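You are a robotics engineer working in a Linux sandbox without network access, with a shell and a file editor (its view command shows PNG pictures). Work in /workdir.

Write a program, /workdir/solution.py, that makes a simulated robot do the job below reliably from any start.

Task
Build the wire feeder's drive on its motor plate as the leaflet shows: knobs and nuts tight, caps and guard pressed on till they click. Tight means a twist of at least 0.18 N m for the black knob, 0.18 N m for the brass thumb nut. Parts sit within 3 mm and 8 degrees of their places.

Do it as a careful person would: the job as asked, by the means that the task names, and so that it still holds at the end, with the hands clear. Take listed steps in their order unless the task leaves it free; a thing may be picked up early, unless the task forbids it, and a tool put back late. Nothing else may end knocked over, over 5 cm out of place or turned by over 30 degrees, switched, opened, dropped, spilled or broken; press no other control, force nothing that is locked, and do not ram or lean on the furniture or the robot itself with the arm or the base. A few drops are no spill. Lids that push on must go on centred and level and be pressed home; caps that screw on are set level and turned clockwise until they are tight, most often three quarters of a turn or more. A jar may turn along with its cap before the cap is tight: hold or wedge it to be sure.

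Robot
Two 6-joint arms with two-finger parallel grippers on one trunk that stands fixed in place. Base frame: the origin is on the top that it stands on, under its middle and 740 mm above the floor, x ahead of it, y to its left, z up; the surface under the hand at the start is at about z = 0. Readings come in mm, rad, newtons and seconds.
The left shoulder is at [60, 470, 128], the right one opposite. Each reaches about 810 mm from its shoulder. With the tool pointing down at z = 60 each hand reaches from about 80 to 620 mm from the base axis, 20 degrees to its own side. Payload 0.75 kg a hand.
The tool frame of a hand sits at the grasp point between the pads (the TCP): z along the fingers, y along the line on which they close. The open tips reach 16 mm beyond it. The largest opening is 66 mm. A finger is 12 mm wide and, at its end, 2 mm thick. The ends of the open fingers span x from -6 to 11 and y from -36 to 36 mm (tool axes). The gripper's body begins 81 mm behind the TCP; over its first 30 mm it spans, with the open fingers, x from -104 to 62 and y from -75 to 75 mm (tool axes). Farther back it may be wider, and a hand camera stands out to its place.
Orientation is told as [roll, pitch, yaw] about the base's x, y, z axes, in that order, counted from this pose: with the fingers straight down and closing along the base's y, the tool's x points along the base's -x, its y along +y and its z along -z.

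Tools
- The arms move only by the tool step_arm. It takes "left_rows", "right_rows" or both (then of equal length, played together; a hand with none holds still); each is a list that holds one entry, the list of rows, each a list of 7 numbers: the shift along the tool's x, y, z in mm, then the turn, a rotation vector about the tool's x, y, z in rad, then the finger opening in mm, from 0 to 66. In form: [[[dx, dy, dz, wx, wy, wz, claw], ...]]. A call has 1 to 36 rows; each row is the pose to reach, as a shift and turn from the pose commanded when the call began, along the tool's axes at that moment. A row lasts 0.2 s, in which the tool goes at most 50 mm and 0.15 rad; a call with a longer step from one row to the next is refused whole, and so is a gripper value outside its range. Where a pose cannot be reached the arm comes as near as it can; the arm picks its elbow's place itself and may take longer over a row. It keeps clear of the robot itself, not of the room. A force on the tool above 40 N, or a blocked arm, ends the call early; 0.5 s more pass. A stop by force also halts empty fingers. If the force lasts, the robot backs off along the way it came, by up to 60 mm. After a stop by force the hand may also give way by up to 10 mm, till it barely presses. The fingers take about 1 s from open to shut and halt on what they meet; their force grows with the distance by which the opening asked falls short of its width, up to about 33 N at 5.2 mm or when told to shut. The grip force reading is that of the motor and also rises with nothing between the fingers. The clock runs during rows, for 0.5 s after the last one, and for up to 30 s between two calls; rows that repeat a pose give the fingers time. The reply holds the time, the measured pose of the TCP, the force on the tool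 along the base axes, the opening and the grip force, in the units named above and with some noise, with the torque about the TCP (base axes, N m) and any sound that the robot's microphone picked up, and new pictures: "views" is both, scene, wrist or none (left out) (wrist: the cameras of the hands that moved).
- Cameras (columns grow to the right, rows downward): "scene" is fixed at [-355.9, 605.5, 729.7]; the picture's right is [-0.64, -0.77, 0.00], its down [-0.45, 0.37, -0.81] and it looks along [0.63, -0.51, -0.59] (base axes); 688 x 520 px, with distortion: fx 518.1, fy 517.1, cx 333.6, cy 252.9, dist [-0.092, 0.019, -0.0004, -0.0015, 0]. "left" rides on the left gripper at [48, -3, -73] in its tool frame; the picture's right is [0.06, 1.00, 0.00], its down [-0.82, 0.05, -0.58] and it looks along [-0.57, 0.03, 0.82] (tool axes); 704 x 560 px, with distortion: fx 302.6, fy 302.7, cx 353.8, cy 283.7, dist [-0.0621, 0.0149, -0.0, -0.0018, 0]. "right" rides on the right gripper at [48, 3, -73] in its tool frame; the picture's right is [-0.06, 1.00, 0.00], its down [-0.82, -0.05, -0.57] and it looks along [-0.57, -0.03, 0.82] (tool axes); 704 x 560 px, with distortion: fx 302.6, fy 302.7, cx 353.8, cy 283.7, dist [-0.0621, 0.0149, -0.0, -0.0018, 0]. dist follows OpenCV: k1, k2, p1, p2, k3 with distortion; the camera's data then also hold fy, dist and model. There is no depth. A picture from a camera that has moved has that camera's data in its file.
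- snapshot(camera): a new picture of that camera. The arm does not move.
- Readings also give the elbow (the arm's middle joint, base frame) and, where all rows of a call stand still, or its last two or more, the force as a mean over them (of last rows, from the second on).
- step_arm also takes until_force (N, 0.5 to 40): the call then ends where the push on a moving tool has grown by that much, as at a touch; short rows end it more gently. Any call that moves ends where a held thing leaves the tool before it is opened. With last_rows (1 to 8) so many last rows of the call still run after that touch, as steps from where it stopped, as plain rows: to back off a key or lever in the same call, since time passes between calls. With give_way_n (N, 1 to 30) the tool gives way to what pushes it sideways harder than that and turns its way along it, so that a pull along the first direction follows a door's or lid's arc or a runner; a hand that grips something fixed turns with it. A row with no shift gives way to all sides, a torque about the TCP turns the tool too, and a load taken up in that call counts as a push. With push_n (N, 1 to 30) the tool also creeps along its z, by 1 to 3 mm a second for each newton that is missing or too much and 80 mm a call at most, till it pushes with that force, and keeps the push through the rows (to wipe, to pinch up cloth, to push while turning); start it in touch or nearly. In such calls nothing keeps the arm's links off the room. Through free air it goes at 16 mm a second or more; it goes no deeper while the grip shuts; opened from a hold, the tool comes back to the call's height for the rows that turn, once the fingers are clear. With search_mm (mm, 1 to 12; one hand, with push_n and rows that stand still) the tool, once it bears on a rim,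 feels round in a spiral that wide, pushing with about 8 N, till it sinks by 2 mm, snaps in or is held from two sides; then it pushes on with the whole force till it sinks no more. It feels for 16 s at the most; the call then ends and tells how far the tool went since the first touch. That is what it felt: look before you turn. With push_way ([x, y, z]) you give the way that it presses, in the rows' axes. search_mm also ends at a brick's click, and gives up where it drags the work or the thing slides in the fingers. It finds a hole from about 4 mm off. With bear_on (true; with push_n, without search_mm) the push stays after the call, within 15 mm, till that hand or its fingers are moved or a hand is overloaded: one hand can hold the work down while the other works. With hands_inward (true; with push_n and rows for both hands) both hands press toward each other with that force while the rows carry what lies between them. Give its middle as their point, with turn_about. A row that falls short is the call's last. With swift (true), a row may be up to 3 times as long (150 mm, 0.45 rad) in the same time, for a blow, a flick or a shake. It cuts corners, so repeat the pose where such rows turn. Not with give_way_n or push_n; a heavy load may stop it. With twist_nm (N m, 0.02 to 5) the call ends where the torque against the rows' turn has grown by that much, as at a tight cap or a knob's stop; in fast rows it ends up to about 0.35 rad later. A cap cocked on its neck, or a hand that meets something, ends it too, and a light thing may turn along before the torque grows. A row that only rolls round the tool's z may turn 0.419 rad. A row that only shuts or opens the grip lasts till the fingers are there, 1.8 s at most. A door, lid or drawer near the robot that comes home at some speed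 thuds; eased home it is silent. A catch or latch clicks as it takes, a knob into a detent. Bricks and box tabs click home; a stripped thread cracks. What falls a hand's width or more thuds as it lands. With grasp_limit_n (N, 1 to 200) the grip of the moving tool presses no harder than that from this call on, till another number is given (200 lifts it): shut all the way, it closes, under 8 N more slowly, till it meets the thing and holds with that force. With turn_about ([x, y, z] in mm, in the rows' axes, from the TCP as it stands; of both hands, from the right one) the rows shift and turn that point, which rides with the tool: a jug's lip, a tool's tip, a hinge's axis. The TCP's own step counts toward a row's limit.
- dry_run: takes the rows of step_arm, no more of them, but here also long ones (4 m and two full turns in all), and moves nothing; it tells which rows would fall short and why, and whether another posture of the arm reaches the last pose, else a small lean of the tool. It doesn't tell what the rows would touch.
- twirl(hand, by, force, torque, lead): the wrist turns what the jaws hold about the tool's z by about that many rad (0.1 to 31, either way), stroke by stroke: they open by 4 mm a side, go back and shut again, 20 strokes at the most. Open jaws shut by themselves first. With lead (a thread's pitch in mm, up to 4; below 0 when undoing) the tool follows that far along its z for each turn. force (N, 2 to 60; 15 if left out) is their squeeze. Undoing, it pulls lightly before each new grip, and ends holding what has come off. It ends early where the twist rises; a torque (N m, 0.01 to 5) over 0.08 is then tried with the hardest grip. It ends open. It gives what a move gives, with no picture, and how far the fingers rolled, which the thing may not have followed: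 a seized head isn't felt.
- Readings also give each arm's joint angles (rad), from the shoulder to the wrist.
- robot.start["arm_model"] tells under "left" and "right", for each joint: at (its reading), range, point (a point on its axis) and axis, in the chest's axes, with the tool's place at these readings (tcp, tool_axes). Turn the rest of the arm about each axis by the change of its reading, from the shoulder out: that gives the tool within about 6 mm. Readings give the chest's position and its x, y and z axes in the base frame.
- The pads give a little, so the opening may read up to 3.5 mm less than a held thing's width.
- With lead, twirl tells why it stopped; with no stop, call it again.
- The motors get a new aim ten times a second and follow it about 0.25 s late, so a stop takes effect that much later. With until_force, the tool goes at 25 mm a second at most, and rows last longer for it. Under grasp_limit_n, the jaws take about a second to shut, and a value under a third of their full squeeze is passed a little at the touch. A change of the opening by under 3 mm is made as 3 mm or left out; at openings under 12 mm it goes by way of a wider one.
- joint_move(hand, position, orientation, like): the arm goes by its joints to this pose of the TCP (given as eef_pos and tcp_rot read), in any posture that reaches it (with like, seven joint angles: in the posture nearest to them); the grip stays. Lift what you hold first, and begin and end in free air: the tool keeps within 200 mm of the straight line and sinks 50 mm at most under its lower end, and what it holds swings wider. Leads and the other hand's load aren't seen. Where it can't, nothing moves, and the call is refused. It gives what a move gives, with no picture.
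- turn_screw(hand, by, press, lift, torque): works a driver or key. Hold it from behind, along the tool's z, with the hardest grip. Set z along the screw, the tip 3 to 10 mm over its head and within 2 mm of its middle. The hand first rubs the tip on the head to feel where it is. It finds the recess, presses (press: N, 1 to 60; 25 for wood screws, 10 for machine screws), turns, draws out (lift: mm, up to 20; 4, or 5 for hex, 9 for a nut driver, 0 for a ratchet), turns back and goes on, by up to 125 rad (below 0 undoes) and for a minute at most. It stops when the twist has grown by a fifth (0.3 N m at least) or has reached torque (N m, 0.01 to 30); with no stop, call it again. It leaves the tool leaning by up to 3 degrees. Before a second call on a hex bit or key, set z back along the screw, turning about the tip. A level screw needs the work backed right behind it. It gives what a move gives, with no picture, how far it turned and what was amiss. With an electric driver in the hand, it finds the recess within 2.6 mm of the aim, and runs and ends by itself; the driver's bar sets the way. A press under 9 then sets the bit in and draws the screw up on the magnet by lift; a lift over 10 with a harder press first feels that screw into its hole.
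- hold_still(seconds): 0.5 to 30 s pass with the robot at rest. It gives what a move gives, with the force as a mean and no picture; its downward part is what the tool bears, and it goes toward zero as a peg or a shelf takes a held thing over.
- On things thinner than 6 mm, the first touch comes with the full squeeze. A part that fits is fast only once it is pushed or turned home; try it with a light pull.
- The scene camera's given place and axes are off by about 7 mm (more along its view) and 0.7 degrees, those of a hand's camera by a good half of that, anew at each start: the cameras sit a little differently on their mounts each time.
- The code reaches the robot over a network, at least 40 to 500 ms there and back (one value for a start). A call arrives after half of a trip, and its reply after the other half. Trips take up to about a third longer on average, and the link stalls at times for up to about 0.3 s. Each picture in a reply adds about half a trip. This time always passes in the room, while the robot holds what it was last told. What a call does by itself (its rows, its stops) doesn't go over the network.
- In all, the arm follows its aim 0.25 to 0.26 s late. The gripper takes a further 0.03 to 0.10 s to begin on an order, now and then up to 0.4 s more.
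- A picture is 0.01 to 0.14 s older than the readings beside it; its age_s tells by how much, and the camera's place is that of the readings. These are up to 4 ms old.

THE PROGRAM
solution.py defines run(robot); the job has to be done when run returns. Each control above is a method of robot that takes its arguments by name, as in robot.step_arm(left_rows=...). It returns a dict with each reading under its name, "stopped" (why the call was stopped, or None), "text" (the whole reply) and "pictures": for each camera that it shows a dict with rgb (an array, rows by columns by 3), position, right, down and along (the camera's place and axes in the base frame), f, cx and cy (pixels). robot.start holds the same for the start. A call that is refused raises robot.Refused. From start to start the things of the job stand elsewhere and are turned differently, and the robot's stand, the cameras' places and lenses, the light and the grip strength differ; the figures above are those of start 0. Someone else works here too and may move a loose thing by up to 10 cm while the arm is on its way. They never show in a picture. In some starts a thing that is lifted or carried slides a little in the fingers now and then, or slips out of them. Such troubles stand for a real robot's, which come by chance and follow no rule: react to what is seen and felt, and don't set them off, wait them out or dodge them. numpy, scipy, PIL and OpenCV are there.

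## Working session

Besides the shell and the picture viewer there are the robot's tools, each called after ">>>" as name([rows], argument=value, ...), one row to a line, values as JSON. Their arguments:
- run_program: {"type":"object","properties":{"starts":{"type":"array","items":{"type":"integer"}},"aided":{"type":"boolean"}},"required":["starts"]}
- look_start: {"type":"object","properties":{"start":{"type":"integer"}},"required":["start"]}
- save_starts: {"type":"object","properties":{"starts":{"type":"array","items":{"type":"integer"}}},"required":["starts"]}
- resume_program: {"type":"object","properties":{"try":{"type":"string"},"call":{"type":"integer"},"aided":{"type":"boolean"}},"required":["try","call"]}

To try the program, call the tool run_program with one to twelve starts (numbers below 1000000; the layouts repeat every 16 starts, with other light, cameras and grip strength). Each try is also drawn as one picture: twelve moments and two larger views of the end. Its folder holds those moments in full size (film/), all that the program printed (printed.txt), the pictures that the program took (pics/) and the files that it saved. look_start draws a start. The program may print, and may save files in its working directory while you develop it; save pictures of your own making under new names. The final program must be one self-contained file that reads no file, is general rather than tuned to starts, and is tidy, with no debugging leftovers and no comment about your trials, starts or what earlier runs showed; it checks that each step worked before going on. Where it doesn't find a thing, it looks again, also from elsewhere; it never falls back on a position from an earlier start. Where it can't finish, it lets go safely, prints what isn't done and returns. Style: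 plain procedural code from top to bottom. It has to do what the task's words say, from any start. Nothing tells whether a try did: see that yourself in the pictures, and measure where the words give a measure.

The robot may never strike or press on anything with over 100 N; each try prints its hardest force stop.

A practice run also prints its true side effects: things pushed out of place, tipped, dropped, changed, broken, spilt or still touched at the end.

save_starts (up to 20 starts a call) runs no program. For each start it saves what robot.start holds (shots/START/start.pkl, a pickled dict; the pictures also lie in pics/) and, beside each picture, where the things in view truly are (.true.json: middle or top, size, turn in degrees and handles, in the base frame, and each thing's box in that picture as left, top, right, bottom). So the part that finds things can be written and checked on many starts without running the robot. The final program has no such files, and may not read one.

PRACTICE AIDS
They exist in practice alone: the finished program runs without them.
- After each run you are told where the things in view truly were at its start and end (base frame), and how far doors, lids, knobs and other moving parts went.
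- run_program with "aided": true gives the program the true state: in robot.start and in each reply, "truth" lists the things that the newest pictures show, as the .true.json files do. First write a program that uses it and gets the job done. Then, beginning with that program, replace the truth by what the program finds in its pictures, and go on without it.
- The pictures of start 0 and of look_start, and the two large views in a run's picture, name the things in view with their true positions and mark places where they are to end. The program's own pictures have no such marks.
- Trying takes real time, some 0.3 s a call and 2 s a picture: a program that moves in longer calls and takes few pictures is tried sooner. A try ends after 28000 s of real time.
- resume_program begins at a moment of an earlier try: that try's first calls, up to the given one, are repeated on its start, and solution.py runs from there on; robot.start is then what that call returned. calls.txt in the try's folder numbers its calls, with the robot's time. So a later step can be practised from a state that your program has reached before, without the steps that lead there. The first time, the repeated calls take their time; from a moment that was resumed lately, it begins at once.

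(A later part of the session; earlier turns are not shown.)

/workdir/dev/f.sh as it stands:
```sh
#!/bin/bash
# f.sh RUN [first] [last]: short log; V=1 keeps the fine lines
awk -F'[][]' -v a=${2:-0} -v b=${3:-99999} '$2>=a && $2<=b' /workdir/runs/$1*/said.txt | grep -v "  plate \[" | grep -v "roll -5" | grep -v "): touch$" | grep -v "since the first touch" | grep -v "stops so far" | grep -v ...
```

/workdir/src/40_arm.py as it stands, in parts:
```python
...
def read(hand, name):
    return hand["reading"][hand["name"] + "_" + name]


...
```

```bash
cd /workdir && python3 - <<'EOF'
import glob,re
import numpy as np
rows=[]
for d in sorted(glob.glob('runs/03[123]_*')):
    L=open(d+'/said.txt').read().split('\n'); cur=None; last=None
    for l in L:
        m=re.match(r'\[(\d+)\] pick (.*?) (left|right)',l)
        if m: cur=m.group(2); last=None
        m=re.match(r'\[(\d+)\] +(down|felt) \[(.*?)\]',l)
        if m: last=(m.group(1),m.group(2),[float(x) for x in m.group(3).split()])
        if re.match(r'\[\d+\] +roll ',l) and last and cur in('black knob','brass thumb nut'):
            rows.append((d[5:],cur,*last)); last=None
for k in ('black knob','brass thumb nut'):
    a=np.array([r[4] for r in rows if r[1]==k]); print(k,len(a),np.percentile(a[:,2],[0,2,10,50,90,98,100]),np.percentile(np.hypot(a[:,0],a[:,1]),[50,90,95,98,100]))
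for r in rows:
    if np.hypot(*r[4][:2])>2.3 or r[4][2]<6: print(r)
EOF
V=1 W=170 dev/f.sh 033_start89 570 592
```

```text
black knob 72 [5.91   6.402  6.801  7.61   8.375  8.8308 9.01  ] [0.73037337 1.14178577 1.43366558 1.53380218 1.59677801]
brass thumb nut 74 [-1.14    6.4718  8.066   8.72    9.321   9.6354  9.76  ] [0.71230509 1.08277962 1.25355418 2.26773634 9.92440426]
('033_start85', 'black knob', '331', 'down', [-0.66, -0.59, 5.91])
('033_start89', 'brass thumb nut', '574', 'felt', [1.36, -2.64, 9.07])
('033_start94', 'brass thumb nut', '487', 'felt', [4.33, 8.93, 6.32])
('033_start94', 'brass thumb nut', '550', 'down', [-0.09, 0.42, -1.14])
[570] down [0.2 0.1 11.7] [-2.6, 4.4, -1.1]
[572] relax [310.9 -30.1 104.9] [0.3, -1.5, 9.4] [0.1, 0.0, 0.0] [-2.8 0.2 -18.9 ]
[574] relax [311.0 -29.9 105.5] [-0.8, 1.4, -1.4] [-0.0, -0.0, 0.0] [0. 0. 0.]
[574] felt [1.3 -2.6 9.0] [-1.5, 0.8, -1.7]
[575] roll 2.7 2.7 [304.1 -35.1 104.6 ] 24.7 M0.00 [0.5, -5.0, 4.5]
[576] relax [304.2 -35.2 104.5 ] [0.8, -5.9, 4.4] [0.0, 0.0, 0.0] [-0.7 9.5 -8.4]
[578] relax [305.1 -36.0 105.1] [1.1, -2.7, -0.6] [0.0, 0.0, -0.0] [0. 0. 0.]
[584] roll 5.5 5.5 [308.6 -27.1 107.7] 0.0 M0.00 [0.8, -2.1, 1.8]
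[584] LOST brass thumb nut [308.6 -27.1 107.7]
[587] examine brass thumb nut [2.0, 0.3, -0.2, -0.4, -0.2, 0.0, 0.2] [0.8, -1.0, 2.1, 0.0, -0.2, -0.0, 0.2] [3.3, -2.9, 6.7, 5.0, 5.4, 0.0, 0.3]
[589] examine brass thumb nut [-2.2, 1.2, -0.5, 0.1, -0.1, 0.0, 0.1] [1.3, -1.0, 18.4, -0.1, 0.5, -0.0, 0.1] [-2.2, -0.6, 3.0, -14.5, -0.1, 0.0, 0.2]
[591] examine brass thumb nut [-1.9, 2.0, 0.0, -0.0, 0.2, 0.0, 0.3] [1.1, -1.1, 2.0, -0.2, -0.0, -0.0, 0.2] [0.1, -2.6, 0.9, -7.0, 13.0, -0.1, 0.2]
[591] mounted? brass thumb nut False False
[591] search brass thumb nut [309.6 -27.2 60. ]
```

```bash
cd /workdir && grep -E "^\[(47[4-9]|48[0-7])\]" runs/033_start94/said.txt | cut -c1-260; grep -E "^\[(55[6-9]|56[0-9]|57[0-4])\]" runs/033_start89/said.txt | cut -c1-260; cat dev/tr.py; cd dev; python3 tr.py 033_start94 right 479 488;  python3 tr.py 033_start89 right 564 576
```

```text
[474] pick brass thumb nut right [314.88 -32.3   10.23] [(([316.18, -30.22,   9.61]), (0.91))]
[477]   at grip [ 1.3  -0.65  0.2 ] 0.74
[478]   width 25.9 25.4
[481]   held [-0.1, -0.1, -0.1, -0.0, -0.1, -0.0] 0.67 0.74
[481]   plate [ 0.93  0.99  0.38 -0.14  0.64  0.22] 0.62
[481]   offset [ 0.51 -1.46 22.74  0.49 -0.4   0.12]
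[483]   lined [ 0.31  0.45 19.12]
[484] STOPPED step_arm stopped in row 4 (right hand): touch
[484]   down [ 0.62  1.72 12.38] [2.4, 5.2, 4.3]
[486] STOPPED step_arm stopped in row 3 (right hand): it sank and bears again, or is held from two sides
[486] TEXT ['the right tool went since the first touch: [3.6, 7.6, -6.1]']
[486]   searched -3.58
[487]   relax [316.74  32.74 105.83] [0.92, 0.96, 1.04] [-0.06, 0.04, 0.03] [0. 0. 0.]
[487]   felt [4.33 8.93 6.32] [1.2, 1.7, 1.2]
[557]   plate [ 0.14  0.29 -0.67 -0.05  0.17  0.06] 0.55
[557]   examine green pressure arm [0.4, -0.4, -0.1, 0.7, -0.4, -0.2, (0.82)] [0.3, -0.2, 0.7, 0.5, 0.1, -0.4, (0.81)] [0.2, 0.2, 1.2, 6.2, -0.0, -0.2, (0.61)]
[557] mounted? green pressure arm True True
[557] direct left 0.67 0.49
[560] pick brass thumb nut left [237.69 210.54   8.16] [(([236.38, 210.4 ,   8.17]), (0.84))]
[563]   at grip [ 1.    0.38 -1.49] 0.76
[564]   width 26.5 25.4
[567]   held [0.1, -0.0, -0.5, -0.0, -0.4, -0.0] 0.7 0.76
[567]   plate [-0.23 -1.06 -0.32  0.5   0.18 -0.04] 0.61
[567]   offset [-0.24  1.27 25.39 -0.87 -0.43  0.05]
[569]   lined [-0.4  -0.05 19.32]
[570] STOPPED step_arm stopped in row 8 (left hand): touch
[570]   down [ 0.27  0.11 11.77] [-2.6, 4.4, -1.1]
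[572]   relax [310.92 -30.12 104.96] [0.36, -1.59, 9.46] [0.13, 0.06, 0.06] [ -2.85   0.25 -18.9 ]
[574]   relax [311.01 -29.91 105.56] [-0.86, 1.45, -1.4] [-0.07, -0.01, 0.04] [0. 0. 0.]
[574]   felt [ 1.36 -2.64  9.07] [-1.5, 0.8, -1.7]
from core import *
LOG,N=load(sys.argv[1]); off=offset_of(N); h=sys.argv[2]
S=[a[1] for n,a,k in N if a[0]=='state'][0]
hand=dict(S['hands'][h],name=h,shoulder=np.array([60,470*(1 if h=='left' else -1),128.]))
for c in range(int(sys.argv[3]),int(sys.argv[4])+1):
    name,kw,r=LOG[c-off]; hand['reading']=r
    rows=kw.get(h+'_rows',[[]])[0]
    print(c,name[:4],len(rows),np.array(rows[-1]) if rows else '',{k:v for k,v in kw.items() if 'rows' not in k},'->',tool_now(hand)[:3,3],read(hand,'width'),read(hand,'contact_force'),r['t'],str(r['stopped'] or '')[:20],r.get('heard',''))
479 step 33 [ -54.54   -3.41 -108.39    0.     -0.01    0.7     0.  ] {} -> [309.83  22.62 130.81] 24.4 [-3.8, -6.1, -2.4] 1293.8  
480 step 4 [ 0.77 -3.16 -2.77 -0.01 -0.02 -0.    0.  ] {} -> [311.93  22.36 122.18] 24.4 [3.6, 7.0, 0.4] 1295.3  
481 step 1 [0. 0. 0. 0. 0. 0. 0.] {'views': 'wrist'} -> [311.83  22.37 122.27] 24.4 [3.4, 5.7, 0.9] 1296.2  
482 step 7 [-0.92 -0.86 20.58 -0.01  0.04  0.    0.  ] {} -> [312.52  22.21 113.33] 24.4 [-3.1, -4.6, -1.6] 1298.8  
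483 step 8 [-1.24  1.09 -5.15  0.   -0.01 -0.01  0.  ] {} -> [312.71  24.25 118.63] 24.4 [-2.9, -4.9, -2.4] 1301.2  
484 step 10 [-0.78  0.02  5.26 -0.   -0.03  0.    0.  ] {'until_force': 7.0} -> [313.02  25.52 111.89] 24.4 [2.4, 5.2, 4.3] 1302.9 stopped in row 4 (ri 
485 step 10 [0. 0. 0. 0. 0. 0. 0.] {'push_n': 6.0} -> [313.03  25.31 111.95] 24.4 [1.5, 3.1, 4.1] 1305.7  
486 step 3 [0. 0. 0. 0. 0. 0. 0.] {'push_n': 10.0, 'search_mm': 3.0} -> [316.64  32.74 105.73] 24.4 [1.1, 1.0, 4.5] 1317.5 stopped in row 3 (ri 
487 step 4 [0. 0. 0. 0. 0. 0. 0.] {} -> [316.74  32.74 105.83] 24.4 [1.2, 1.7, 1.2] 1319.0  
488 step 8 [0.   0.   0.   0.   0.   2.76 0.  ] {'twist_nm': 0.12, 'grasp_limit_n': 15, 'push_n': 4.0} -> [317.63  33.41  98.42] 24.7 [0.6, 0.3, 0.1] 1321.3  
564 step 0  {'grasp_limit_n': 200} -> [ 329.7  -450.22  198.38] 65.5 [1.0, 0.5, -1.0] 1514.0  
565 step 0  {} -> [ 329.4  -450.22  198.28] 65.5 [1.3, 0.8, 0.4] 1519.4  
566 step 0  {} -> [ 329.3  -450.21  198.28] 65.5 [1.4, 0.4, -0.2] 1520.8  
567 step 0  {'views': 'wrist'} -> [ 329.3  -450.21  198.28] 65.5 [0.8, 0.6, 0.4] 1521.6  
568 step 0  {} -> [ 329.1  -450.21  198.27] 65.5 [0.6, 0.3, 1.3] 1524.0  
569 step 0  {} -> [ 329.1  -450.21  198.27] 65.5 [0.7, 0.7, -0.1] 1526.0  
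570 step 0  {'until_force': 7.0} -> [ 329.   -450.31  198.27] 65.5 [0.6, -0.4, 1.1] 1528.3 stopped in row 8 (le 
571 step 0  {'push_n': 6.0} -> [ 328.9  -450.21  198.17] 65.5 [0.9, 0.0, 0.0] 1530.9  
572 step 0  {} -> [ 328.9  -450.21  198.17] 65.5 [0.9, 0.3, 0.8] 1532.3  
573 step 0  {} -> [ 328.9  -450.21  198.17] 65.5 [0.6, 0.6, 0.6] 1533.7  
574 step 0  {} -> [ 328.9  -450.21  198.07] 65.5 [1.0, 0.2, -0.3] 1535.0  
575 step 0  {'twist_nm': 0.12, 'grasp_limit_n': 15, 'push_n': 4.0} -> [ 328.9  -450.21  198.47] 65.5 [0.3, 0.9, -0.3] 1537.7  
576 step 0  {} -> [ 328.9  -450.21  198.47] 65.5 [0.5, 0.7, -0.1] 1539.0  
```

```bash
cd /workdir; wc -l src/*; cat src/70_seat*
```

```text
   189 src/10_geometry.py
    70 src/20_shapes.py
   115 src/22_parts.py
   156 src/30_edges.py
   273 src/40_arm.py
    71 src/45_colours.py
   146 src/50_calibrate.py
   203 src/55_find.py
    86 src/60_handle.py
    75 src/62_stock.py
   184 src/65_pick.py
   163 src/70_seat.py
    90 src/72_fasten.py
   115 src/75_plan.py
   249 src/78_stray.py
   191 src/90_main.py
  2376 total


# ---------------------------------------------------------------- putting a part in its place on the plate

def assembly(job, but=None):
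    """The plate with the parts on it, as (shape, pose in the plate's frame)."""
    return [(PLATE, np.eye(4))] + [(part["kind"]["shape"], part["place"]) for part in job["mounted"] if part is not but]


def see_plate(job, view, blockers):
    """The plate's pose as this view shows it, and the fit's support."""
    shape, camera = join_shapes(assembly(job)), camera_of(view)
    guess = inverse(camera) @ job["plate"]
    start, _ = shift_shape(view, shape, guess, lattice(4, 4, 2, 1.0), blockers)
    place, support, _ = fit_shape(view, shape, guess, [2, 2, 1.5, .008, .008, .008], (4, 3, 2, 1.5, 1.5), blockers, start)
    say('  plate', twist_of(inverse(guess) @ place) * (1, 1, 1, 57.3, 57.3, 57.3), support)  # dev
    return camera @ place, support


def seat_options(job, hand, seat, grasp):
    """The (rating, pose on the plate) with which this hand can bring a part so held to its seat, best first."""
    kind, things = seat["kind"], fixtures(job)
    options = []
    for yaw in np.arange(0, 2 * np.pi - 0.01, kind["period"] if kind["keyed"] else np.radians(10)):
        place = seat["place"] @ flat(0, 0, 0, yaw)
        rating = rate(hand, job["plate"] @ place @ grasp, kind["width"] + 6, things, 5.0)
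        if rating is not None:
            options.append((rating, place))
    return sorted(options, key=lambda option: -option[0])


def hover_height(job, hand, place):
    """How far over its seat the held part has room on all sides."""
    things, held = assembly(job), hand["held"]
    for height in np.arange(6, 70, 2.0):
        tool = raised(place, height) @ inverse(held["place"])
        if clearance(hand_bodies(tool, held["width"], held), things, 4) > 3.5:
            break
    return height + 3


def sight_seat(job, hand, place):
    """From one picture: the tool's pose with the held part on its seat, and how far the part is from there.

    Both are None if the part doesn't show in the fingers.
    """
    view, held = look(hand), hand["held"]
    if not (holding(hand) and see_held(view)):
        return None, None
    seen = inverse(camera_seat(hand, hand["flaws"])) @ held["place"]
    plate, _ = see_plate(job, view, fingers_in(view, 1.5) + [(held["kind"]["shape"], seen, 1.5)])
    offset = inverse(plate @ place) @ tool_now(hand) @ held["place"]
    say('  offset', twist_of(offset) * (1, 1, 1, 57.3, 57.3, 57.3))  # dev
    if not held["kind"]["keyed"]:
        place, offset = place @ flat(0, 0, 0, yaw_of(offset)), flat(0, 0, 0, -yaw_of(offset)) @ offset
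    return plate @ place @ inverse(held["place"]), offset


def touch_down(hand, tool, force=7.0):
    """Lowers the hand straight to this pose's height and a little past it, till it bears on something."""
    here = tool_now(hand)
    glide(hand, raised(here, tool[2, 3] - here[2, 3] - 4), 3.0, rest=2, until_force=force)
    say('  down', tool_now(hand)[:3, 3] - tool[:3, 3], read(hand, 'contact_force'))  # dev
    return tool_now(hand)[2, 3] - tool[2, 3]


def feel_in(hand, height):
    """Pushes the held part on while it sinks, and feels round for the hole if the tool doesn't get down to this height."""
    for _ in range(5):
        before = tool_now(hand)[2, 3]
        send(hand, still(10), push_n=6.0)
        if not (holding(hand) and height < tool_now(hand)[2, 3] < before - 1.5):
            break
    if holding(hand) and tool_now(hand)[2, 3] > height:
        send(hand, still(3), push_n=10.0, search_mm=3.0)
        say('  searched', tool_now(hand)[2, 3] - height)  # dev
    relax(hand)


def insert(job, hand, place):
    """Brings the held part onto its seat, as far as it goes without turning or pressing.

    Returns the tool's pose with the part all the way home, or None.
    """
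    held = hand["held"]
    kind, height = held["kind"], hover_height(job, hand, place)
    tool = job["plate"] @ place @ inverse(held["place"])
    offset = (inverse(job["plate"] @ place) @ tool_now(hand) @ held["place"])[:3, 3]
    if kind in THREADED + PRESSED and np.linalg.norm(offset[:2]) < 3 and offset[2] < kind["start"] + 2.0:
        return raised(tool_now(hand), -offset[2])
    if not (travel(job, hand, raised(tool, height + 14)) and glide(hand, raised(tool, height + 2), 5.0)):
        return None
    for _ in range(4):
        tool, _ = sight_seat(job, hand, place)
        if tool is None or not well_held(held) or rate(hand, tool, kind["width"], fixtures(job), 1.0) is None:
            return None
        if not (settle(hand, raised(tool, height), 0.55, 6, carry(held["place"], kind["ends"])) and holding(hand)):
            return None
        say('  lined', tool_now(hand)[:3, 3] - tool[:3, 3])  # dev
        rest = kind["start"] + (1.2 if kind in THREADED else 1.9)
        if touch_down(hand, tool) > rest and holding(hand):
            feel_in(hand, tool[2, 3] + rest)
            say('  felt', tool_now(hand)[:3, 3] - tool[:3, 3], read(hand, 'contact_force'))  # dev
        if kind in THREADED and holding(hand) and tool_now(hand)[2, 3] - tool[2, 3] < kind["start"] + 2.0:
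            return tool
        tool, offset = sight_seat(job, hand, place)
        if tool is None:
            return None
        misses = carry(offset, kind["ends"]) - kind["ends"]
        if misses[:, 2].max() < kind["start"] + 2.0 and np.abs(misses[:, :2]).max() < 2.2:
            if kind is ARM and abs(yaw_of(offset)) > 0.006:
                roll_wrist(hand, yaw_of(offset), 0.02)
            return tool
        if not glide(hand, raised(tool_now(hand), height + 4 - offset[2, 3]), 5.0):
            return None
    return None


def let_go(job, hand, width):
    """Opens the fingers as far as there is room, and draws them back."""
    if holding(hand):
        relax(hand)
    hand["held"], tool = None, tool_now(hand)
    set_claw(hand, widest_opening(width, tool, obstacles(job)))
    if side_miss(hand, tool, [(0, 0, 16)]) > 2.5:
        say('  jumped', tool_now(hand)[:3, 3] - tool[:3, 3])  # dev
        glide(hand, drawn_back(tool, 3))
    glide(hand, drawn_back(tool, 40), 7.0, rest=0)


def examine(job, view, seat):
    """What the view shows at this seat: the part's pose in the plate's frame, or None if it isn't there."""
    kind, back = seat["kind"], inverse(camera_of(view))
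    others = dict(job, mounted=[other for other in job["mounted"] if other is not seat])
    plate, _ = see_plate(others, view, fingers_in(view, 1.5) + [(kind["shape"], back @ job["plate"] @ seat["place"], 3.0)])
    blockers = fingers_in(view, 1.5) + [(join_shapes(assembly(others)), back @ plate, -0.7)]
    guess = back @ plate @ seat["place"]
    yaws = np.arange(-0.12, 0.13, 0.04) if kind["keyed"] else np.arange(0, kind["period"] or 0.1, 0.15)
    doubt = [0.5, 0.5, 1.0, 0.02, 0.02, 0.05 if kind["period"] else 0.001]

    def best_fit(places, shifts):
        start, _ = max((shift_shape(view, kind["shape"], place, shifts, blockers) for place in places),
                       key=lambda found: found[1])
        return fit_shape(view, kind["shape"], start, doubt, (4, 3, 2, 1.5, 1.5), blockers)

    turned = [guess @ flat(0, 0, 0, yaw) for yaw in yaws]
    cocked = [guess @ pose((0, 0, 5), tilt) for tilt in (*circle(0.13, 0, corners=8), *circle(0.26, 0, corners=12))]
    fits = [best_fit(turned, lattice(2.1, 2.1, 0.7, 0.7)), best_fit(turned, lattice(1, 1, 8, 1.0) + (0, 0, 10)),
            best_fit(cocked, lattice(3, 3, 4, 1.0))]
    place, support, _ = fits[np.argmax([fit[1] for fit in fits] + np.array([0.08, 0, -0.07]))]
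    say('  examine', kind['name'], *[(twist_of(inverse(guess) @ f[0]) * (1, 1, 1, 57.3, 57.3, 57.3)).round(1).tolist() + [round(f[1], 2)] for f in fits])  # dev
    return inverse(back @ plate) @ place if shows_well(kind, support) else None


def at_home(seat, place):
    """Whether a part at this pose on the plate sits as it should; None is no part."""
    if place is None:
        return False
    kind, offset = seat["kind"], inverse(seat["place"]) @ place
    turned = yaw_of(offset) * kind["keyed"]
    if kind is ARM and not -0.06 < -turned * seat["side"] < 0.02:
        return False
    return np.linalg.norm(offset[:2, 3]) < 2.6 and offset[2, 3] < 2.5 and tilt_of(offset) < 0.1 and abs(turned) < 0.11
```

```bash
cd /workdir; cat src/90_main*; cat src/72_fasten*
```

```text
# ---------------------------------------------------------------- the job

def prepare(job):
    """Finds the plate, learns the arms' flaws from it and takes stock of the table. True if that worked."""
    hands = list(job["hands"].values())
    for hand in hands:
        note_sighting(job, view_of(hand, hand["reading"]["pictures"][hand["name"]]))
    calibrate(job)
    for hand in hands:
        stow(hand)
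    for hand in hands[::-1]:
        if find_plate(job, hand):
            break
        stow(hand)
    else:
        return False
    for hand in (hand, *(other for other in hands if other is not hand)):
        learnt = learn_arm(job, hand) or learn_arm(job, hand)
        stow(hand)
        if not learnt:
            return False
    views = list(survey(job, STATIONS))
    job["leaflet"] = spot_leaflet(job, views)
    if job["leaflet"] is None:
        job["leaflet"] = spot_leaflet(job, list(survey(job, FRONT_STATIONS)))
    for view in views:
        take_stock(job, view)
    say(twist_of(job['plate']), [surplus(job, k) for k in KINDS])  # dev
    clear_doubts(job, KINDS)
    say([surplus(job, k) for k in KINDS])  # dev
    return True


def look_at_seat(job, seat):
    """The pose on the plate of the part at this seat as a fresh picture shows it, or None."""
    view = view_spot(job, carry(job["plate"] @ seat["place"], (0, 0, seat["kind"]["height"])), 135.0)
    return examine(job, view, seat) if view else None


def note_mounted(job, seat, place):
    if seat["kind"] is ARM or seat["kind"] is KNOB:
        seat["place"] = flat(*seat["place"][:3, 3], yaw_of(place))
    job["mounted"].append(seat)


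def follow_arm(job, seat):
    """Moves the seat of a pressure roll or cap to where its arm's pin stands."""
    arm = next(part for part in job["mounted"] if part["kind"] is ARM and part["side"] == seat["side"])
    seat["place"] = flat(*carry(arm["place"], (ARM_LENGTH, 0, 0))[:2], seat["place"][2, 3])


def fetch(job, seat, ways):
    """Takes a part for this seat and returns the hand and the pose on the plate to bring it to.

    Returns None if it missed, or if the part first had to be set down within better reach.
    """
    kind = seat["kind"]
    parts = sorted((part for part in job["loose"] if part["kind"] is kind), key=lambda part: -part["merit"])
    parts = sorted(parts[:len(parts) - surplus(job, kind)], key=lambda part: -seat["side"] * part["place"][1, 3])
    parts = [part for part in parts if on_plate(part["place"])] or parts
    for part in parts:
        plan = plan_direct(job, part, ways)
        if plan:
            _, hand, grasp, place = plan
            say('direct', hand['name'], plan[0], max(w[0] for w in ways))  # dev
            return (hand, place) if pick_up(job, hand, part, grasp) else None
    hand, grasp = plan_pick(job, parts[0])
    say('shift', hand and hand['name'])  # dev
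    if hand is None:
        strike(job, parts[0])
        rescue(job, parts[0], ways)
    elif pick_up(job, hand, parts[0], grasp):
        place = put_down(job, hand, ways)
        if place is not None and tilt_of(place) < 0.14:
            job["loose"].append(dict(kind=kind, place=flat(*place[:2, 3], 0, yaw_of(place)), merit=1.0, clarity=0.0))
    return None


def install(job, seat, ways, hand, place):
    """Puts the held part in its seat and makes it fast. True once that was felt or heard, and seen."""
    kind = seat["kind"]
    hand["heard"] = ""
    tool = insert(job, hand, place)
    if tool is None or not holding(hand):
        say('not inserted')  # dev
        put_down(job, hand, ways)
        return False
    fast = fasten(job, hand, kind, tool)
    job["last_seen"][kind["name"]] = tool[:3, 3] * (1, 1, 0)
    place = examine(job, look(hand), seat)
    for _ in range(2):
        place = place if at_home(seat, place) else look_at_seat(job, seat)
    say('mounted?', kind['name'], fast, at_home(seat, place))  # dev
    if fast and at_home(seat, place):
        note_mounted(job, seat, place)
    return fast and at_home(seat, place)


def mount(job, seat):
    """Tries till a part sits in this seat as it should. False if it can't be found or won't go in."""
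    kind, finds = seat["kind"], []
    if kind in (PRESSURE_ROLL, CAP):
        follow_arm(job, seat)
    for _ in range(24):
        ways = ways_to_seat(job, seat)
        if not ways or any(hand["held"] for hand in job["hands"].values()):
            return False
        clear_doubts(job, (kind,))
        if surplus(job, kind) >= 0:
            fetched = fetch(job, seat, ways)
            if fetched and install(job, seat, ways, *fetched):
                return True
            continue
        part, job["mishap"] = search(job, seat, finds), True
        if part is None:
            return False
        finds.append(part)
        offset = inverse(job["plate"] @ seat["place"]) @ part["place"]
        in_seat = np.linalg.norm(offset[:2, 3]) < 6 and tilt_of(offset) < 0.3
        place = look_at_seat(job, seat) if in_seat and kind not in THREADED + PRESSED else None
        if at_home(seat, place):
            note_mounted(job, seat, place)
            return True
        if in_seat or on_table(part["place"]):
            job["loose"].append(part)
        else:
            rescue(job, part, ways)
    return False


def still_home(job, seat):
    """Whether two pictures from different sides show the part in its seat."""
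    votes = 0
    for _ in range(6):
        votes += at_home(seat, look_at_seat(job, seat))
        if votes == 2:
            return True
    return False


def check_guides(job):
    """Makes sure that the guides, which nothing holds down, are still in their pockets, and puts them back if not."""
    for seat in [seat for seat in job["mounted"] if seat["kind"] in GUIDES]:
        if not still_home(job, seat):
            job["mounted"] = [other for other in job["mounted"] if other is not seat]
            job["last_seen"][seat["kind"]["name"]] = carry(job["plate"], seat["place"][:3, 3]) * (1, 1, 0)
            mount(job, seat)


def build(job, seats):
    """Follows the leaflet as far as that works."""
    dump(job)  # dev
    for seat in seats:
        if any(seat is other for other in job['mounted']): continue  # dev
        job["mishap"] = False
        if not mount(job, seat):
            return
        if job["mishap"] or seat is seats[-1]:
            check_guides(job)
        dump(job)  # dev


def finish(job):
    """Sets down whatever is still held and takes the hands clear."""
    for hand in job["hands"].values():
        put_down(job, hand, [])
        if holding(hand):
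            touch_down(hand, raised(tool_now(hand), -lowest(hand_bodies(tool_now(hand), OPEN, hand["held"]))), 5.0)
            let_go(job, hand, hand["held"]["width"])
        park(job, hand)


def new_job(robot):
    last_seen = {}
    return dict(hands={name: new_hand(robot, name, last_seen) for name in ("left", "right")}, last_seen=last_seen,
                sightings=[], plate=np.eye(4), leaflet=None, loose=[], mounted=[], viewpoints=[], missed=[], mishap=False)


def run(robot):
    job, seats = new_job(robot), sum(leaflet_steps(), [])
    seats[:len(job['mounted'])] = job['mounted']  # dev
    try:
        if prepare(job):
            build(job, seats)
    except robot.Refused as refusal:
        print("A move was refused:", refusal)
    finish(job)
    undone = [seat["kind"]["name"] for seat in seats if not any(seat is other for other in job["mounted"])]
    print("Not done: " + ", ".join(undone) if undone else "The drive is built.")


# ---------------------------------------------------------------- screwing on and pressing home

LEAD = 1.25 / (2 * np.pi)
ROLL_END = 2.8
# The twist to be read at rest: well over the 0.18 N m asked for, as the wrist's friction is read with it.
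TIGHT = 0.3


def roll_wrist(hand, angle, step, rest=0, **options):
    """Sets the claw, then rolls the wrist (clockwise above 0). Returns whether it ran through, and how far it rolled."""
    before = joints_now(hand)[5]
    angles = np.r_[np.linspace(0, angle, 2 + int(abs(angle) / step)), np.full(rest, angle)]
    free = send(hand, np.outer(angles, (0, 0, 0, 0, 0, 1)), **options)
    say('  roll', angle, joints_now(hand)[5] - before, tool_now(hand)[:3, 3], read(hand, 'width'), 'M%.3f' % read(hand, 'moment')[2], read(hand, 'contact_force'))  # dev
    return free, joints_now(hand)[5] - before


def new_grip(hand, kind, place, wrist, within):
    """Opens, rolls the wrist to this angle, and brings the fingers to their grip on the part at this pose."""
    hand["claw"] = kind["width"] + 12
    roll_wrist(hand, wrist - joints_now(hand)[5], 0.41)
    yaw = yaw_of(inverse(place) @ tool_now(hand) @ DOWN)
    settle(hand, place @ grasp_on(kind, yaw), within, 4)
    hand["claw"] = 0.0


def tighten(hand):
    """Turns on in small steps with the hardest grip, as long as that holds. True once the twist stays above TIGHT."""
    width, twist = set_claw(hand, 0, grasp_limit_n=200), 0.0
    for _ in range(12):
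        if twist >= TIGHT or read(hand, "width") < width - 1.2 or not holding(hand):
            break
        step = 0.14 if twist < 0.12 else 0.07
        roll_wrist(hand, step, step, rest=2)
        twist = read(hand, "moment")[2]
    return twist >= TIGHT


def screw_on(hand, tool):
    """Turns the held part, which stands on its thread, till it is tight; tool is the pose with the part home."""
    kind, home = hand["held"]["kind"], tool @ hand["held"]["place"]
    left = tool_now(hand)[2, 3] - tool[2, 3]
    start = dict(push_n=4.0)
    for _ in range(14):
        free, turned = roll_wrist(hand, ROLL_END - joints_now(hand)[5], 0.41, twist_nm=0.12, grasp_limit_n=15, **start)
        if start:
            relax(hand)
        start = {}
        left -= LEAD * turned
        if holding(hand) and (not free or left < -2):
            new_grip(hand, kind, raised(home, max(left, 0) - 1), min(joints_now(hand)[5], 1.0), 1.0)
            if tighten(hand):
                return True
        if not holding(hand):
            return False
        new_grip(hand, kind, raised(home, max(left, 0)), -ROLL_END, 1.8)
    return False


def press_down(hand):
    """Pushes along the fingers till a click is heard."""
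    for force in (24.0, 30.0):
        if "snap" not in hand["heard"]:
            send(hand, still(8), push_n=force)
            say('  press', tool_now(hand)[:3, 3], read(hand, 'contact_force'), hand['heard'])  # dev
    relax(hand)
    return "snap" in hand["heard"]


def press_with_tips(hand, kind, place):
    """Presses on the top of a part that stands at this pose, with the fingers shut."""
    yaw = yaw_of(inverse(place) @ tool_now(hand) @ DOWN)
    tool = place @ pose((*kind["grip"][:2], kind["height"])) @ upright(0, 0, 0, yaw) @ pose((-2, 0, -16))
    set_claw(hand, 0)
    if settle(hand, raised(tool, 6), 1.0, 4):
        touch_down(hand, tool)
        press_down(hand)
    back_off(hand, 30)
    set_claw(hand, OPEN)
    return "snap" in hand["heard"]


def fasten(job, hand, kind, tool):
    """Makes the held part fast on its seat as its kind calls for, and lets go. True if that was felt or heard."""
    home = tool @ hand["held"]["place"]
    fast = screw_on(hand, tool) if kind in THREADED else kind not in PRESSED or press_down(hand)
    let_go(job, hand, kind["width"])
    return fast or (kind in PRESSED and press_with_tips(hand, kind, home))
```

```bash
cd /workdir; cat src/78_stray*; cat src/60_handle*
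```

```text
# ---------------------------------------------------------------- parts that have fallen or been moved

def add_clues(job, view, kind):
    """Adds a map to the view: up to 1 where it shows this kind's colours and nothing known has them, -1 at others."""
    back, colours = inverse(study(job, view)["camera"]), main_colours(kind)
    parts = [(part["kind"], back @ part["place"]) for part in job["loose"] if surplus(job, part["kind"]) <= 0]
    parts += [(seat["kind"], back @ job["plate"] @ seat["place"]) for seat in job["mounted"]]
    view["blockers"] += [(other["shape"], place, 0.0) for other, place in parts]
    shares = colour_shares(view["tints"], 1.0)
    pale = bool(colours & {"white", "silver"})
    share = np.max([0.7 * pale * shares["dark"], *(shares[colour] for colour in colours)], 0)
    deck = hidden_pixels(view, [(DECK, back @ job["plate"], -1.0)])
    alike = [(other["shape"], place, 3.5) for other, place in parts if pale or colours & main_colours(other)]
    bare = deck & ~hidden_pixels(view, [(other["shape"], place, 3.0) for other, place in parts] + fingers_in(view, 3.0))
    if bare.sum() > 200:
        unlike = np.abs(view["tints"] - np.median(view["tints"][bare], 0)) / (0.45, 0.05, 0.07)
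        share = np.where(deck, share * np.clip(2 * unlike.max(2) - 1, 0, 1), share)
    if pale or "dark" in colours:
        alike.append((POSTS, back @ job["plate"], 1.5))
    known = hidden_pixels(view, alike) | ~(view["free"] | deck) | hidden_pixels(view, fingers_in(view, 2.0))
    view["clues"] = np.where(known, np.minimum(2 * share - 1, 0), 2 * share - 1).astype(np.float32)
    return view


def clue_peaks(job, views, kind, middle=None):
    """The places on the table and over the plate where these views show the most clues, the best first."""
    peaks = []
    for height in (10.0, PLATE_HEIGHT + 10, PLATE_HEIGHT + 22, PLATE_HEIGHT + 34):
        grid = np.stack(np.meshgrid(np.arange(-140, 700, 4.0), np.arange(-660, 660, 4.0), height), -1)[:, :, 0]
        over_plate = (np.abs(carry(inverse(job["plate"]), grid)[..., :2]) < (66, 104)).all(2)
        maps, weights = [], []
        for view in views:
            seen = carry(inverse(view["camera"]), grid)
            spots, distance = pixels(view, seen), np.linalg.norm(seen, axis=2)
            weights.append(in_frame(view, spots) & (seen[..., 2] > 0.45 * distance) & (distance < 480))
            clues = sample(cv2.blur(np.maximum(view["clues"], 0), (3, 3)), spots) * weights[-1]
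            maps.append(np.sqrt(cv2.GaussianBlur(clues, (0, 0), 1.5) + 0.003))
        heap = np.sum(np.multiply(maps, weights), 0) / (np.sum(weights, 0) + 0.5)
        heap = cv2.GaussianBlur(heap ** 2, (0, 0), kind["size"] / 24) * (over_plate == (height > PLATE_HEIGHT))
        if middle is not None:
            heap *= np.exp(-((grid - middle)[..., :2] ** 2).sum(2) / 110.0 ** 2)
        top = (heap == cv2.dilate(heap, np.ones((7, 7)))) & (heap > 0.05)
        peaks += zip(heap[top], grid[top])
    places = []
    for _, place in sorted(peaks, key=lambda peak: -peak[0]):
        if all(np.linalg.norm(place - other) > 35 for other in places):
            say('  peak', place, _) if len(places) < 4 else None  # dev
            places.append(place)
    return places


def ways_to_lie(kind):
    """Rotations spread over all the ways in which such a part may lie."""
    count = 90 if kind["keyed"] else 200
    spins = np.arange(0, kind["period"], np.pi / 9) if kind["keyed"] else [0.0]
    return [Rotation.from_euler("ZYZ", (2.4 * number, np.arccos(1 - 2 * number / (count - 1)), spin)).as_matrix()
            for number in range(count) for spin in spins]


def cover_clues(views, kind, place, shifts):
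    """After the best of these shifts: the area of the clues under the part's outline, its pose, and the outline's area."""
    covered, area, cell = 0.0, 0.0, kind["size"] ** 0.5 / 3.5
    for view in views:
        back = inverse(view["camera"])
        middle = carry(back, carry(place, kind["middle"]) + np.vstack([np.zeros(3), shifts]))
        step = cell * view["f"] / middle[0, 2]
        outlines = [pixels(view, carry(back @ place, corners)) / step for corners, colour in kind["solids"]
                    if colour == kind["solids"][0][1]]
        corner = np.vstack(outlines).min(0)
        canvas = np.zeros((np.ptp(np.vstack(outlines), axis=0)[::-1] + 2).astype(int), np.uint8)
        for outline in outlines:
            cv2.fillConvexPoly(canvas, cv2.convexHull(np.round(16 * (outline - corner)).astype(np.int32)), 1, shift=4)
        spots, moves = step * (corner + np.argwhere(canvas)[:, ::-1]), pixels(view, middle)
        spots = np.float32(spots + (moves[1:] - moves[0])[:, None])
        covered += cv2.remap(view["near clues"], spots, None, cv2.INTER_NEAREST).sum(1) * cell ** 2
        area += spots.shape[1] * cell ** 2
    return covered.max(), pose(shifts[covered.argmax()]) @ place, area


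def fit_views(views, kind, place):
    """Fits a part's pose to the edges of all these views, each of which may be a little off. Also gives the support."""
    shape, place = join_shapes([(kind["shape"], pose(-kind["middle"]))]), place @ pose(kind["middle"])
    for play_room, reaches in ((0.15, (6, 4, 3)), (0.08, (4, 3, 2)), (0.015, (3, 2, 1.5))):
        doubt = np.array([2.5, 2.5, 2.5, play_room, play_room, play_room if kind["period"] else 0.001])
        weight, pull, supports = 0.2 * np.diag(1 / doubt ** 2), 0, []
        for view in views:
            guess = inverse(view["camera"]) @ place
            start, _ = shift_shape(view, shape, guess, lattice(2, 2, 2, 1.0), view["blockers"])
            seen, support, told = fit_shape(view, shape, guess, doubt, reaches, view["blockers"], start)
            scale = whitener(told, [1.5, 1.5, 1.5, 0.02, 0.02, 0.02])
            weight, pull = weight + scale.T @ scale, pull + scale.T @ scale @ twist_of(inverse(guess) @ seen)
            supports.append(support)
        step = np.linalg.solve(weight, pull)
        place = place @ pose(step[:3], step[3:])
    return place @ pose(-kind["middle"]), np.mean(sorted(supports)[len(views) // 3:])


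def same_lie(kind, place, other):
    change = inverse(place) @ other
    return tilt_of(change) < 0.45 and (not kind["keyed"] or abs(wrap(yaw_of(change), kind["period"])) < 0.45)


def fit_stray(job, views, kind, spot, guesses):
    """A record of the part that lies in any way near this spot, or at one of the guessed poses; None if none shows."""
    for view in views:
        depth = carry(inverse(view["camera"]), spot)[2] - 12
        view["near clues"] = cv2.GaussianBlur(view["clues"] * ~hidden_pixels(view, view["blockers"], depth), (0, 0), 1.5)
    span = max(9, kind["size"] / 5)
    tries = [cover_clues(views, kind, pose(spot, lie) @ pose(-kind["middle"]), lattice(span, span, span, span / 2))
             for lie in ways_to_lie(kind)]
    starts = []
    for _, place, _ in sorted(tries, key=lambda found: -found[0]):
        if len(starts) < 14 and not any(same_lie(kind, place, other) for other in starts):
            starts.append(place)
    fits = []
    for place in starts:
        best = cover_clues(views, kind, place, lattice(6, 6, 6, 2.0))
        for step in np.vstack([size * sign * np.eye(3) for size in (0.2, 0.1, 0.05) for sign in (1, -1)]):
            turned = best[1] @ pose(kind["middle"], step) @ pose(-kind["middle"])
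            best = max(best, cover_clues(views, kind, turned, lattice(1.5, 1.5, 1.5, 1.5)), key=lambda found: found[0])
        fits.append(fit_views(views, kind, best[1]))
    level = max((found for found in tries if tilt_of(found[1]) < 0.01), key=lambda found: found[0])[1]
    level = raised(level, PLATE_HEIGHT * (spot[2] > PLATE_HEIGHT) - level[2, 3])
    _, level, _ = cover_clues(views, kind, level, lattice(9, 9, 0, 1.5))
    fits += [fit_views(views, kind, place) for place in (level, *guesses)]
    middle = max(fits, key=lambda fit: fit[1])[0] @ pose(kind["middle"])
    fits += [fit_views(views, kind, middle @ pose((0, 0, along), (np.pi, 0, 0)) @ pose(-kind["middle"]))
             for along in (-4, 0, 4)]
    covers = [cover_clues(views, kind, place, lattice(1, 1, 1, 1.0)) for place, _ in fits]
    area, parts = np.median([cover[2] for cover in covers]), []
    for (place, support), cover in zip(fits, covers):
        if kind in REVERSIBLE and place[2, 2] < 0:
            place = place @ pose((0, 0, kind["height"]), (np.pi, 0, 0))
        body = [(kind["shape"], place)]
        sunk = -min(lowest(body) + 1.5, clearance(body, obstacles(job), 0.0) + 3, 0)
        parts.append(dict(kind=kind, place=place, support=support, clarity=9.0, checked=True,
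                          merit=cover[0] / area + support - 0.03 * sunk + 0.08 * (abs(place[2, 2]) > 0.99)))
    parts.sort(key=lambda part: -part["merit"])
    say('  stray', kind['name'], middle_of(parts[0]), [(round(np.degrees(tilt_of(p['place']))), round(p['support'], 2), round(p['merit'], 2)) for p in parts[:3]])  # dev
    note('stray', kind['name'], spot, guesses, parts[0]['place'], _plain(job))  # dev
    return parts[0] if parts[0]["merit"] > 0.6 and shows_well(kind, parts[0]["support"] + 0.08) else None


def clue_views(job, kind, spot, distance):
    """Pictures of this spot from three sides, with their clues."""
    views = []
    for _ in range(3):
        view = view_spot(job, spot, distance, slant=-0.35)
        views += [add_clues(job, view, kind)] if view else []
    return views


def inspect(job, seat, spot):
    """Looks closely round this spot for a part for the seat. Returns its record, or None."""
    kind, home = seat["kind"], job["plate"] @ seat["place"]
    for _ in range(2):
        views = clue_views(job, kind, spot, 150.0 + kind["size"] / 4)
        peaks = clue_peaks(job, views, kind, spot) if views else []
        near_home = np.linalg.norm((spot - home[:3, 3])[:2]) < 40
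        if not views or not (peaks or near_home):
            return None
        aim, spot = spot, peaks[0] if peaks else carry(home, kind["middle"])
        if np.linalg.norm(aim - spot) < 45:
            break
    return fit_stray(job, views, kind, spot, [raised(home, height) for height in (0, kind["start"] + 4) if near_home])


def search(job, seat, earlier):
    """Looks for a missing part where it was last, round there, on the plate and all over. Returns its record, or None.

    earlier are the records that former searches gave: a find at the same spot has to be the clearer for each of them.
    """
    kind, finds = seat["kind"], []

    def spots():
        last = job["last_seen"].get(kind["name"])
        if last is not None:
            over_plate = (np.abs(carry(inverse(job["plate"]), last)[:2]) < (62, 100)).all()
            last = last + (0, 0, 10 + PLATE_HEIGHT * over_plate)
            yield last
            yield from clue_peaks(job, clue_views(job, kind, last, 270.0), kind)[:2]
        yield from clue_peaks(job, clue_views(job, kind, job["plate"][:3, 3], 230.0), kind)[:2]
        for stations in (STATIONS, OTHER_STATIONS):
            yield from clue_peaks(job, [add_clues(job, view, kind) for view in survey(job, stations)], kind)[:3]

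    for spot in spots():
        say('search', kind['name'], spot)  # dev
        part = inspect(job, seat, spot)
        if part:
            repeats = sum(np.linalg.norm(middle_of(part) - middle_of(other)) < 20 for other in earlier)
            finds.append((part["merit"] - 0.15 * repeats, part))
            if finds[-1][0] > 0.65:
                break
    if not finds:
        return None
    _, part = max(finds, key=lambda find: find[0])
    job["loose"] = [other for other in job["loose"] if surplus(job, other["kind"]) <= 0 or not same_spot(part, other)]
    return part


def plan_rescue(job, part):
    """The (hand, pinch, tool pose) that takes a fallen part, or None.

    On the table it is taken from as near its top as can be; among the things on the plate, from above.
    """
    kind, place = part["kind"], part["place"]
    body, options = (kind["shape"], place), []
    for pinch in kind["pinches"]:
        for yaw in np.radians(np.arange(0, 360, 6)):
            askew = skew(pinch, place, yaw)
            for pitch in np.arange(-0.9, 0.91, 0.075) if askew < 0.45 else ():
                tool = upright(*carry(place, pinch["grip"]), yaw, pitch) @ pose((-2, 0, -12))
                lift = max(0, 2 - lowest(hand_bodies(tool, pinch["width"])[1:]))
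                angle = np.arccos(np.clip(-tool[:3, 2] @ place[:3, 2], -1, 1))
                slant = 0.5 * angle + 5 * abs(pitch) if on_plate(place) else angle + 5 * max(angle - 0.8, 0)
                options.append((slant + 6 * askew + 0.6 * lift + 3 * misses_near(job, tool), pinch, raised(tool, lift)))
    things, best = obstacles(job) + [body], (-np.inf, None)
    for cost, pinch, tool in sorted(options, key=lambda option: option[0]):
        if 0.5 - cost < best[0]:
            break
        for hand in job["hands"].values():
            ratings = [rate(hand, drawn_back(tool, way), pinch["width"] + 10, things, 4.5) for way in (0, 20)]
            if None not in ratings and min(ratings) - cost > best[0] and ease(hand, clear_of(kind, place, tool, 30)) > 0:
                if clearance(hand_bodies(tool, pinch["width"] + 4), things, 0.0) > -1:
                    best = min(ratings) - cost, (hand, pinch, tool)
    say('rescue', kind['name'], best[0], best[1] and (best[1][0]['name'], best[1][1]['grip'], best[1][1]['width'], round(tilt_of(best[1][2] @ DOWN), 2)))  # dev
    return best[1]


def rescue(job, part, ways):
    """Takes a fallen part and sets it on the table as nearly upright as the hand can."""
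    kind, place, plan = part["kind"], part["place"], plan_rescue(job, part)
    job["last_seen"][kind["name"]] = middle_of(part) * (1, 1, 0)
    if plan is None:
        return
    hand, pinch, tool = plan
    job["loose"].append(part)
    clear_way(job, hand)
    hand["claw"] = opening = widest_opening(pinch["width"], tool, obstacles(job))
    there = travel(job, hand, clear_of(kind, place, tool, 30))
    strike(job, part)
    if there and close_on(job, hand, kind, pinch, place, tool):
        put_down(job, hand, ways)
    else:
        job["missed"].append(tool)
        set_claw(hand, opening)
        back_off(hand, 40)


# ---------------------------------------------------------------- moving among the things

def obstacles(job, but=None):
    return fixtures(job) + [(part["kind"]["shape"], part["place"]) for part in job["loose"] if part is not but]


def hand_bodies(tool, width, held=None):
    """The hand and what it holds, as (shape, pose)."""
    bodies = [(PALM, tool), *((FINGER, place) for place in finger_places(tool, width))]
    return bodies + ([(held["kind"]["shape"], tool @ held["place"])] if held else [])


def lowest(bodies):
    return min(carry(place, shape["corners"])[:, 2].min() for shape, place in bodies)


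def travel(job, hand, goal, rest=0):
    """Takes the hand up, over everything that stands in the way, and down to this pose. False if it didn't get there."""
    here, things = tool_now(hand), obstacles(job)
    width = hand["held"]["width"] if hand["held"] else hand["claw"]

    def legs(stations, speed):
        ends = [joints_within(hand, tool) for tool in stations]
        return [arc(hand, start, end, speed) for start, end in zip(ends, ends[1:]) if np.abs(end - start).max() > 0.002]

    def room(stations):
        gap = 20.0
        for joints in sum(legs(stations, 30.0), [joints_within(hand, stations[0])]):
            gap = clearance(hand_bodies(tool_at(hand, joints, hand["flaws"]), width, hand["held"]), things, gap)
        return gap

    best = None
    for height in np.arange(max(85, min(here[2, 3], goal[2, 3])), 330, 15):
        start, end = (raised(tool, max(0, height - tool[2, 3])) for tool in (here, goal))
        detour = pose((290, 270 * hand["side"], height), end[:3, :3])
        for stations in ([start, end], [start, detour, end]):
            gap = room(stations)
            if best is None or gap > best[0] + 0.5:
                best = gap, stations
        if best[0] > 19:
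            break
    if best[0] < min(-3, room(best[1][:1]) - 1):
        say('no way', goal[:3, 3], best[0])  # dev
        return False
    return play(hand, [joints for leg in legs([here, *best[1], goal], 42.0) for joints in leg + leg[-1:]], rest)


def back_off(hand, distance):
    return glide(hand, drawn_back(tool_now(hand), distance), 7.0, rest=0)


def park(job, hand):
    hand["claw"] = hand["claw"] if hand["held"] else OPEN
    home = upright(330, 450 * hand["side"], 200)
    return np.linalg.norm(tool_now(hand)[:3, 3] - home[:3, 3]) < 30 or travel(job, hand, home)


def grasp_on(kind, yaw, pitch=0.0, roll=0.0):
    """The tool's pose in the part's frame, with the fingertips at its grip."""
    return pose(kind["grip"]) @ upright(0, 0, 0, yaw, pitch, roll) @ pose((-kind["bite"], 0, -16))


def skew(pinch, place, yaw):
    """By what angle the fingers of a hand at this yaw miss the sides that the pinch takes on a part at this pose."""
    return np.arccos(min(np.linalg.norm(flat(0, 0, 0, yaw)[:3, 1] @ place[:3, :3] * pinch["axes"]), 1))


def grasp_yaws(kind):
    return [yaw for yaw in np.radians(np.arange(0, 360, 10)) if skew(kind, np.eye(4), yaw) < 0.01]


def ease(hand, tool):
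    """How comfortably the arm takes this pose and one a little above it; below 0 it can't."""
    return min(joint_room(hand, tool), joint_room(hand, raised(tool, 40)) + 0.05)


def rate(hand, tool, width, things, wanted):
    """How good a grasping pose is: room for the fingers first, then comfort. None if it is out of the question."""
    comfort, joints, mast = ease(hand, tool), joints_for(hand, tool), [(MAST, np.eye(4))]
    if (comfort < 0.08 or lowest([(PALM, tool)]) < 4 or clearance([(PALM, tool)], mast, 3.0) < 3
            or clearance(arm_bodies(hand, joints)[1:], mast, 0.0) < -8):
        return None
    gap = clearance(hand_bodies(tool, width), things, wanted)
    return None if gap < -3 else gap - wanted + min(comfort, 0.5) - 0.15 * abs(joints[5])
```

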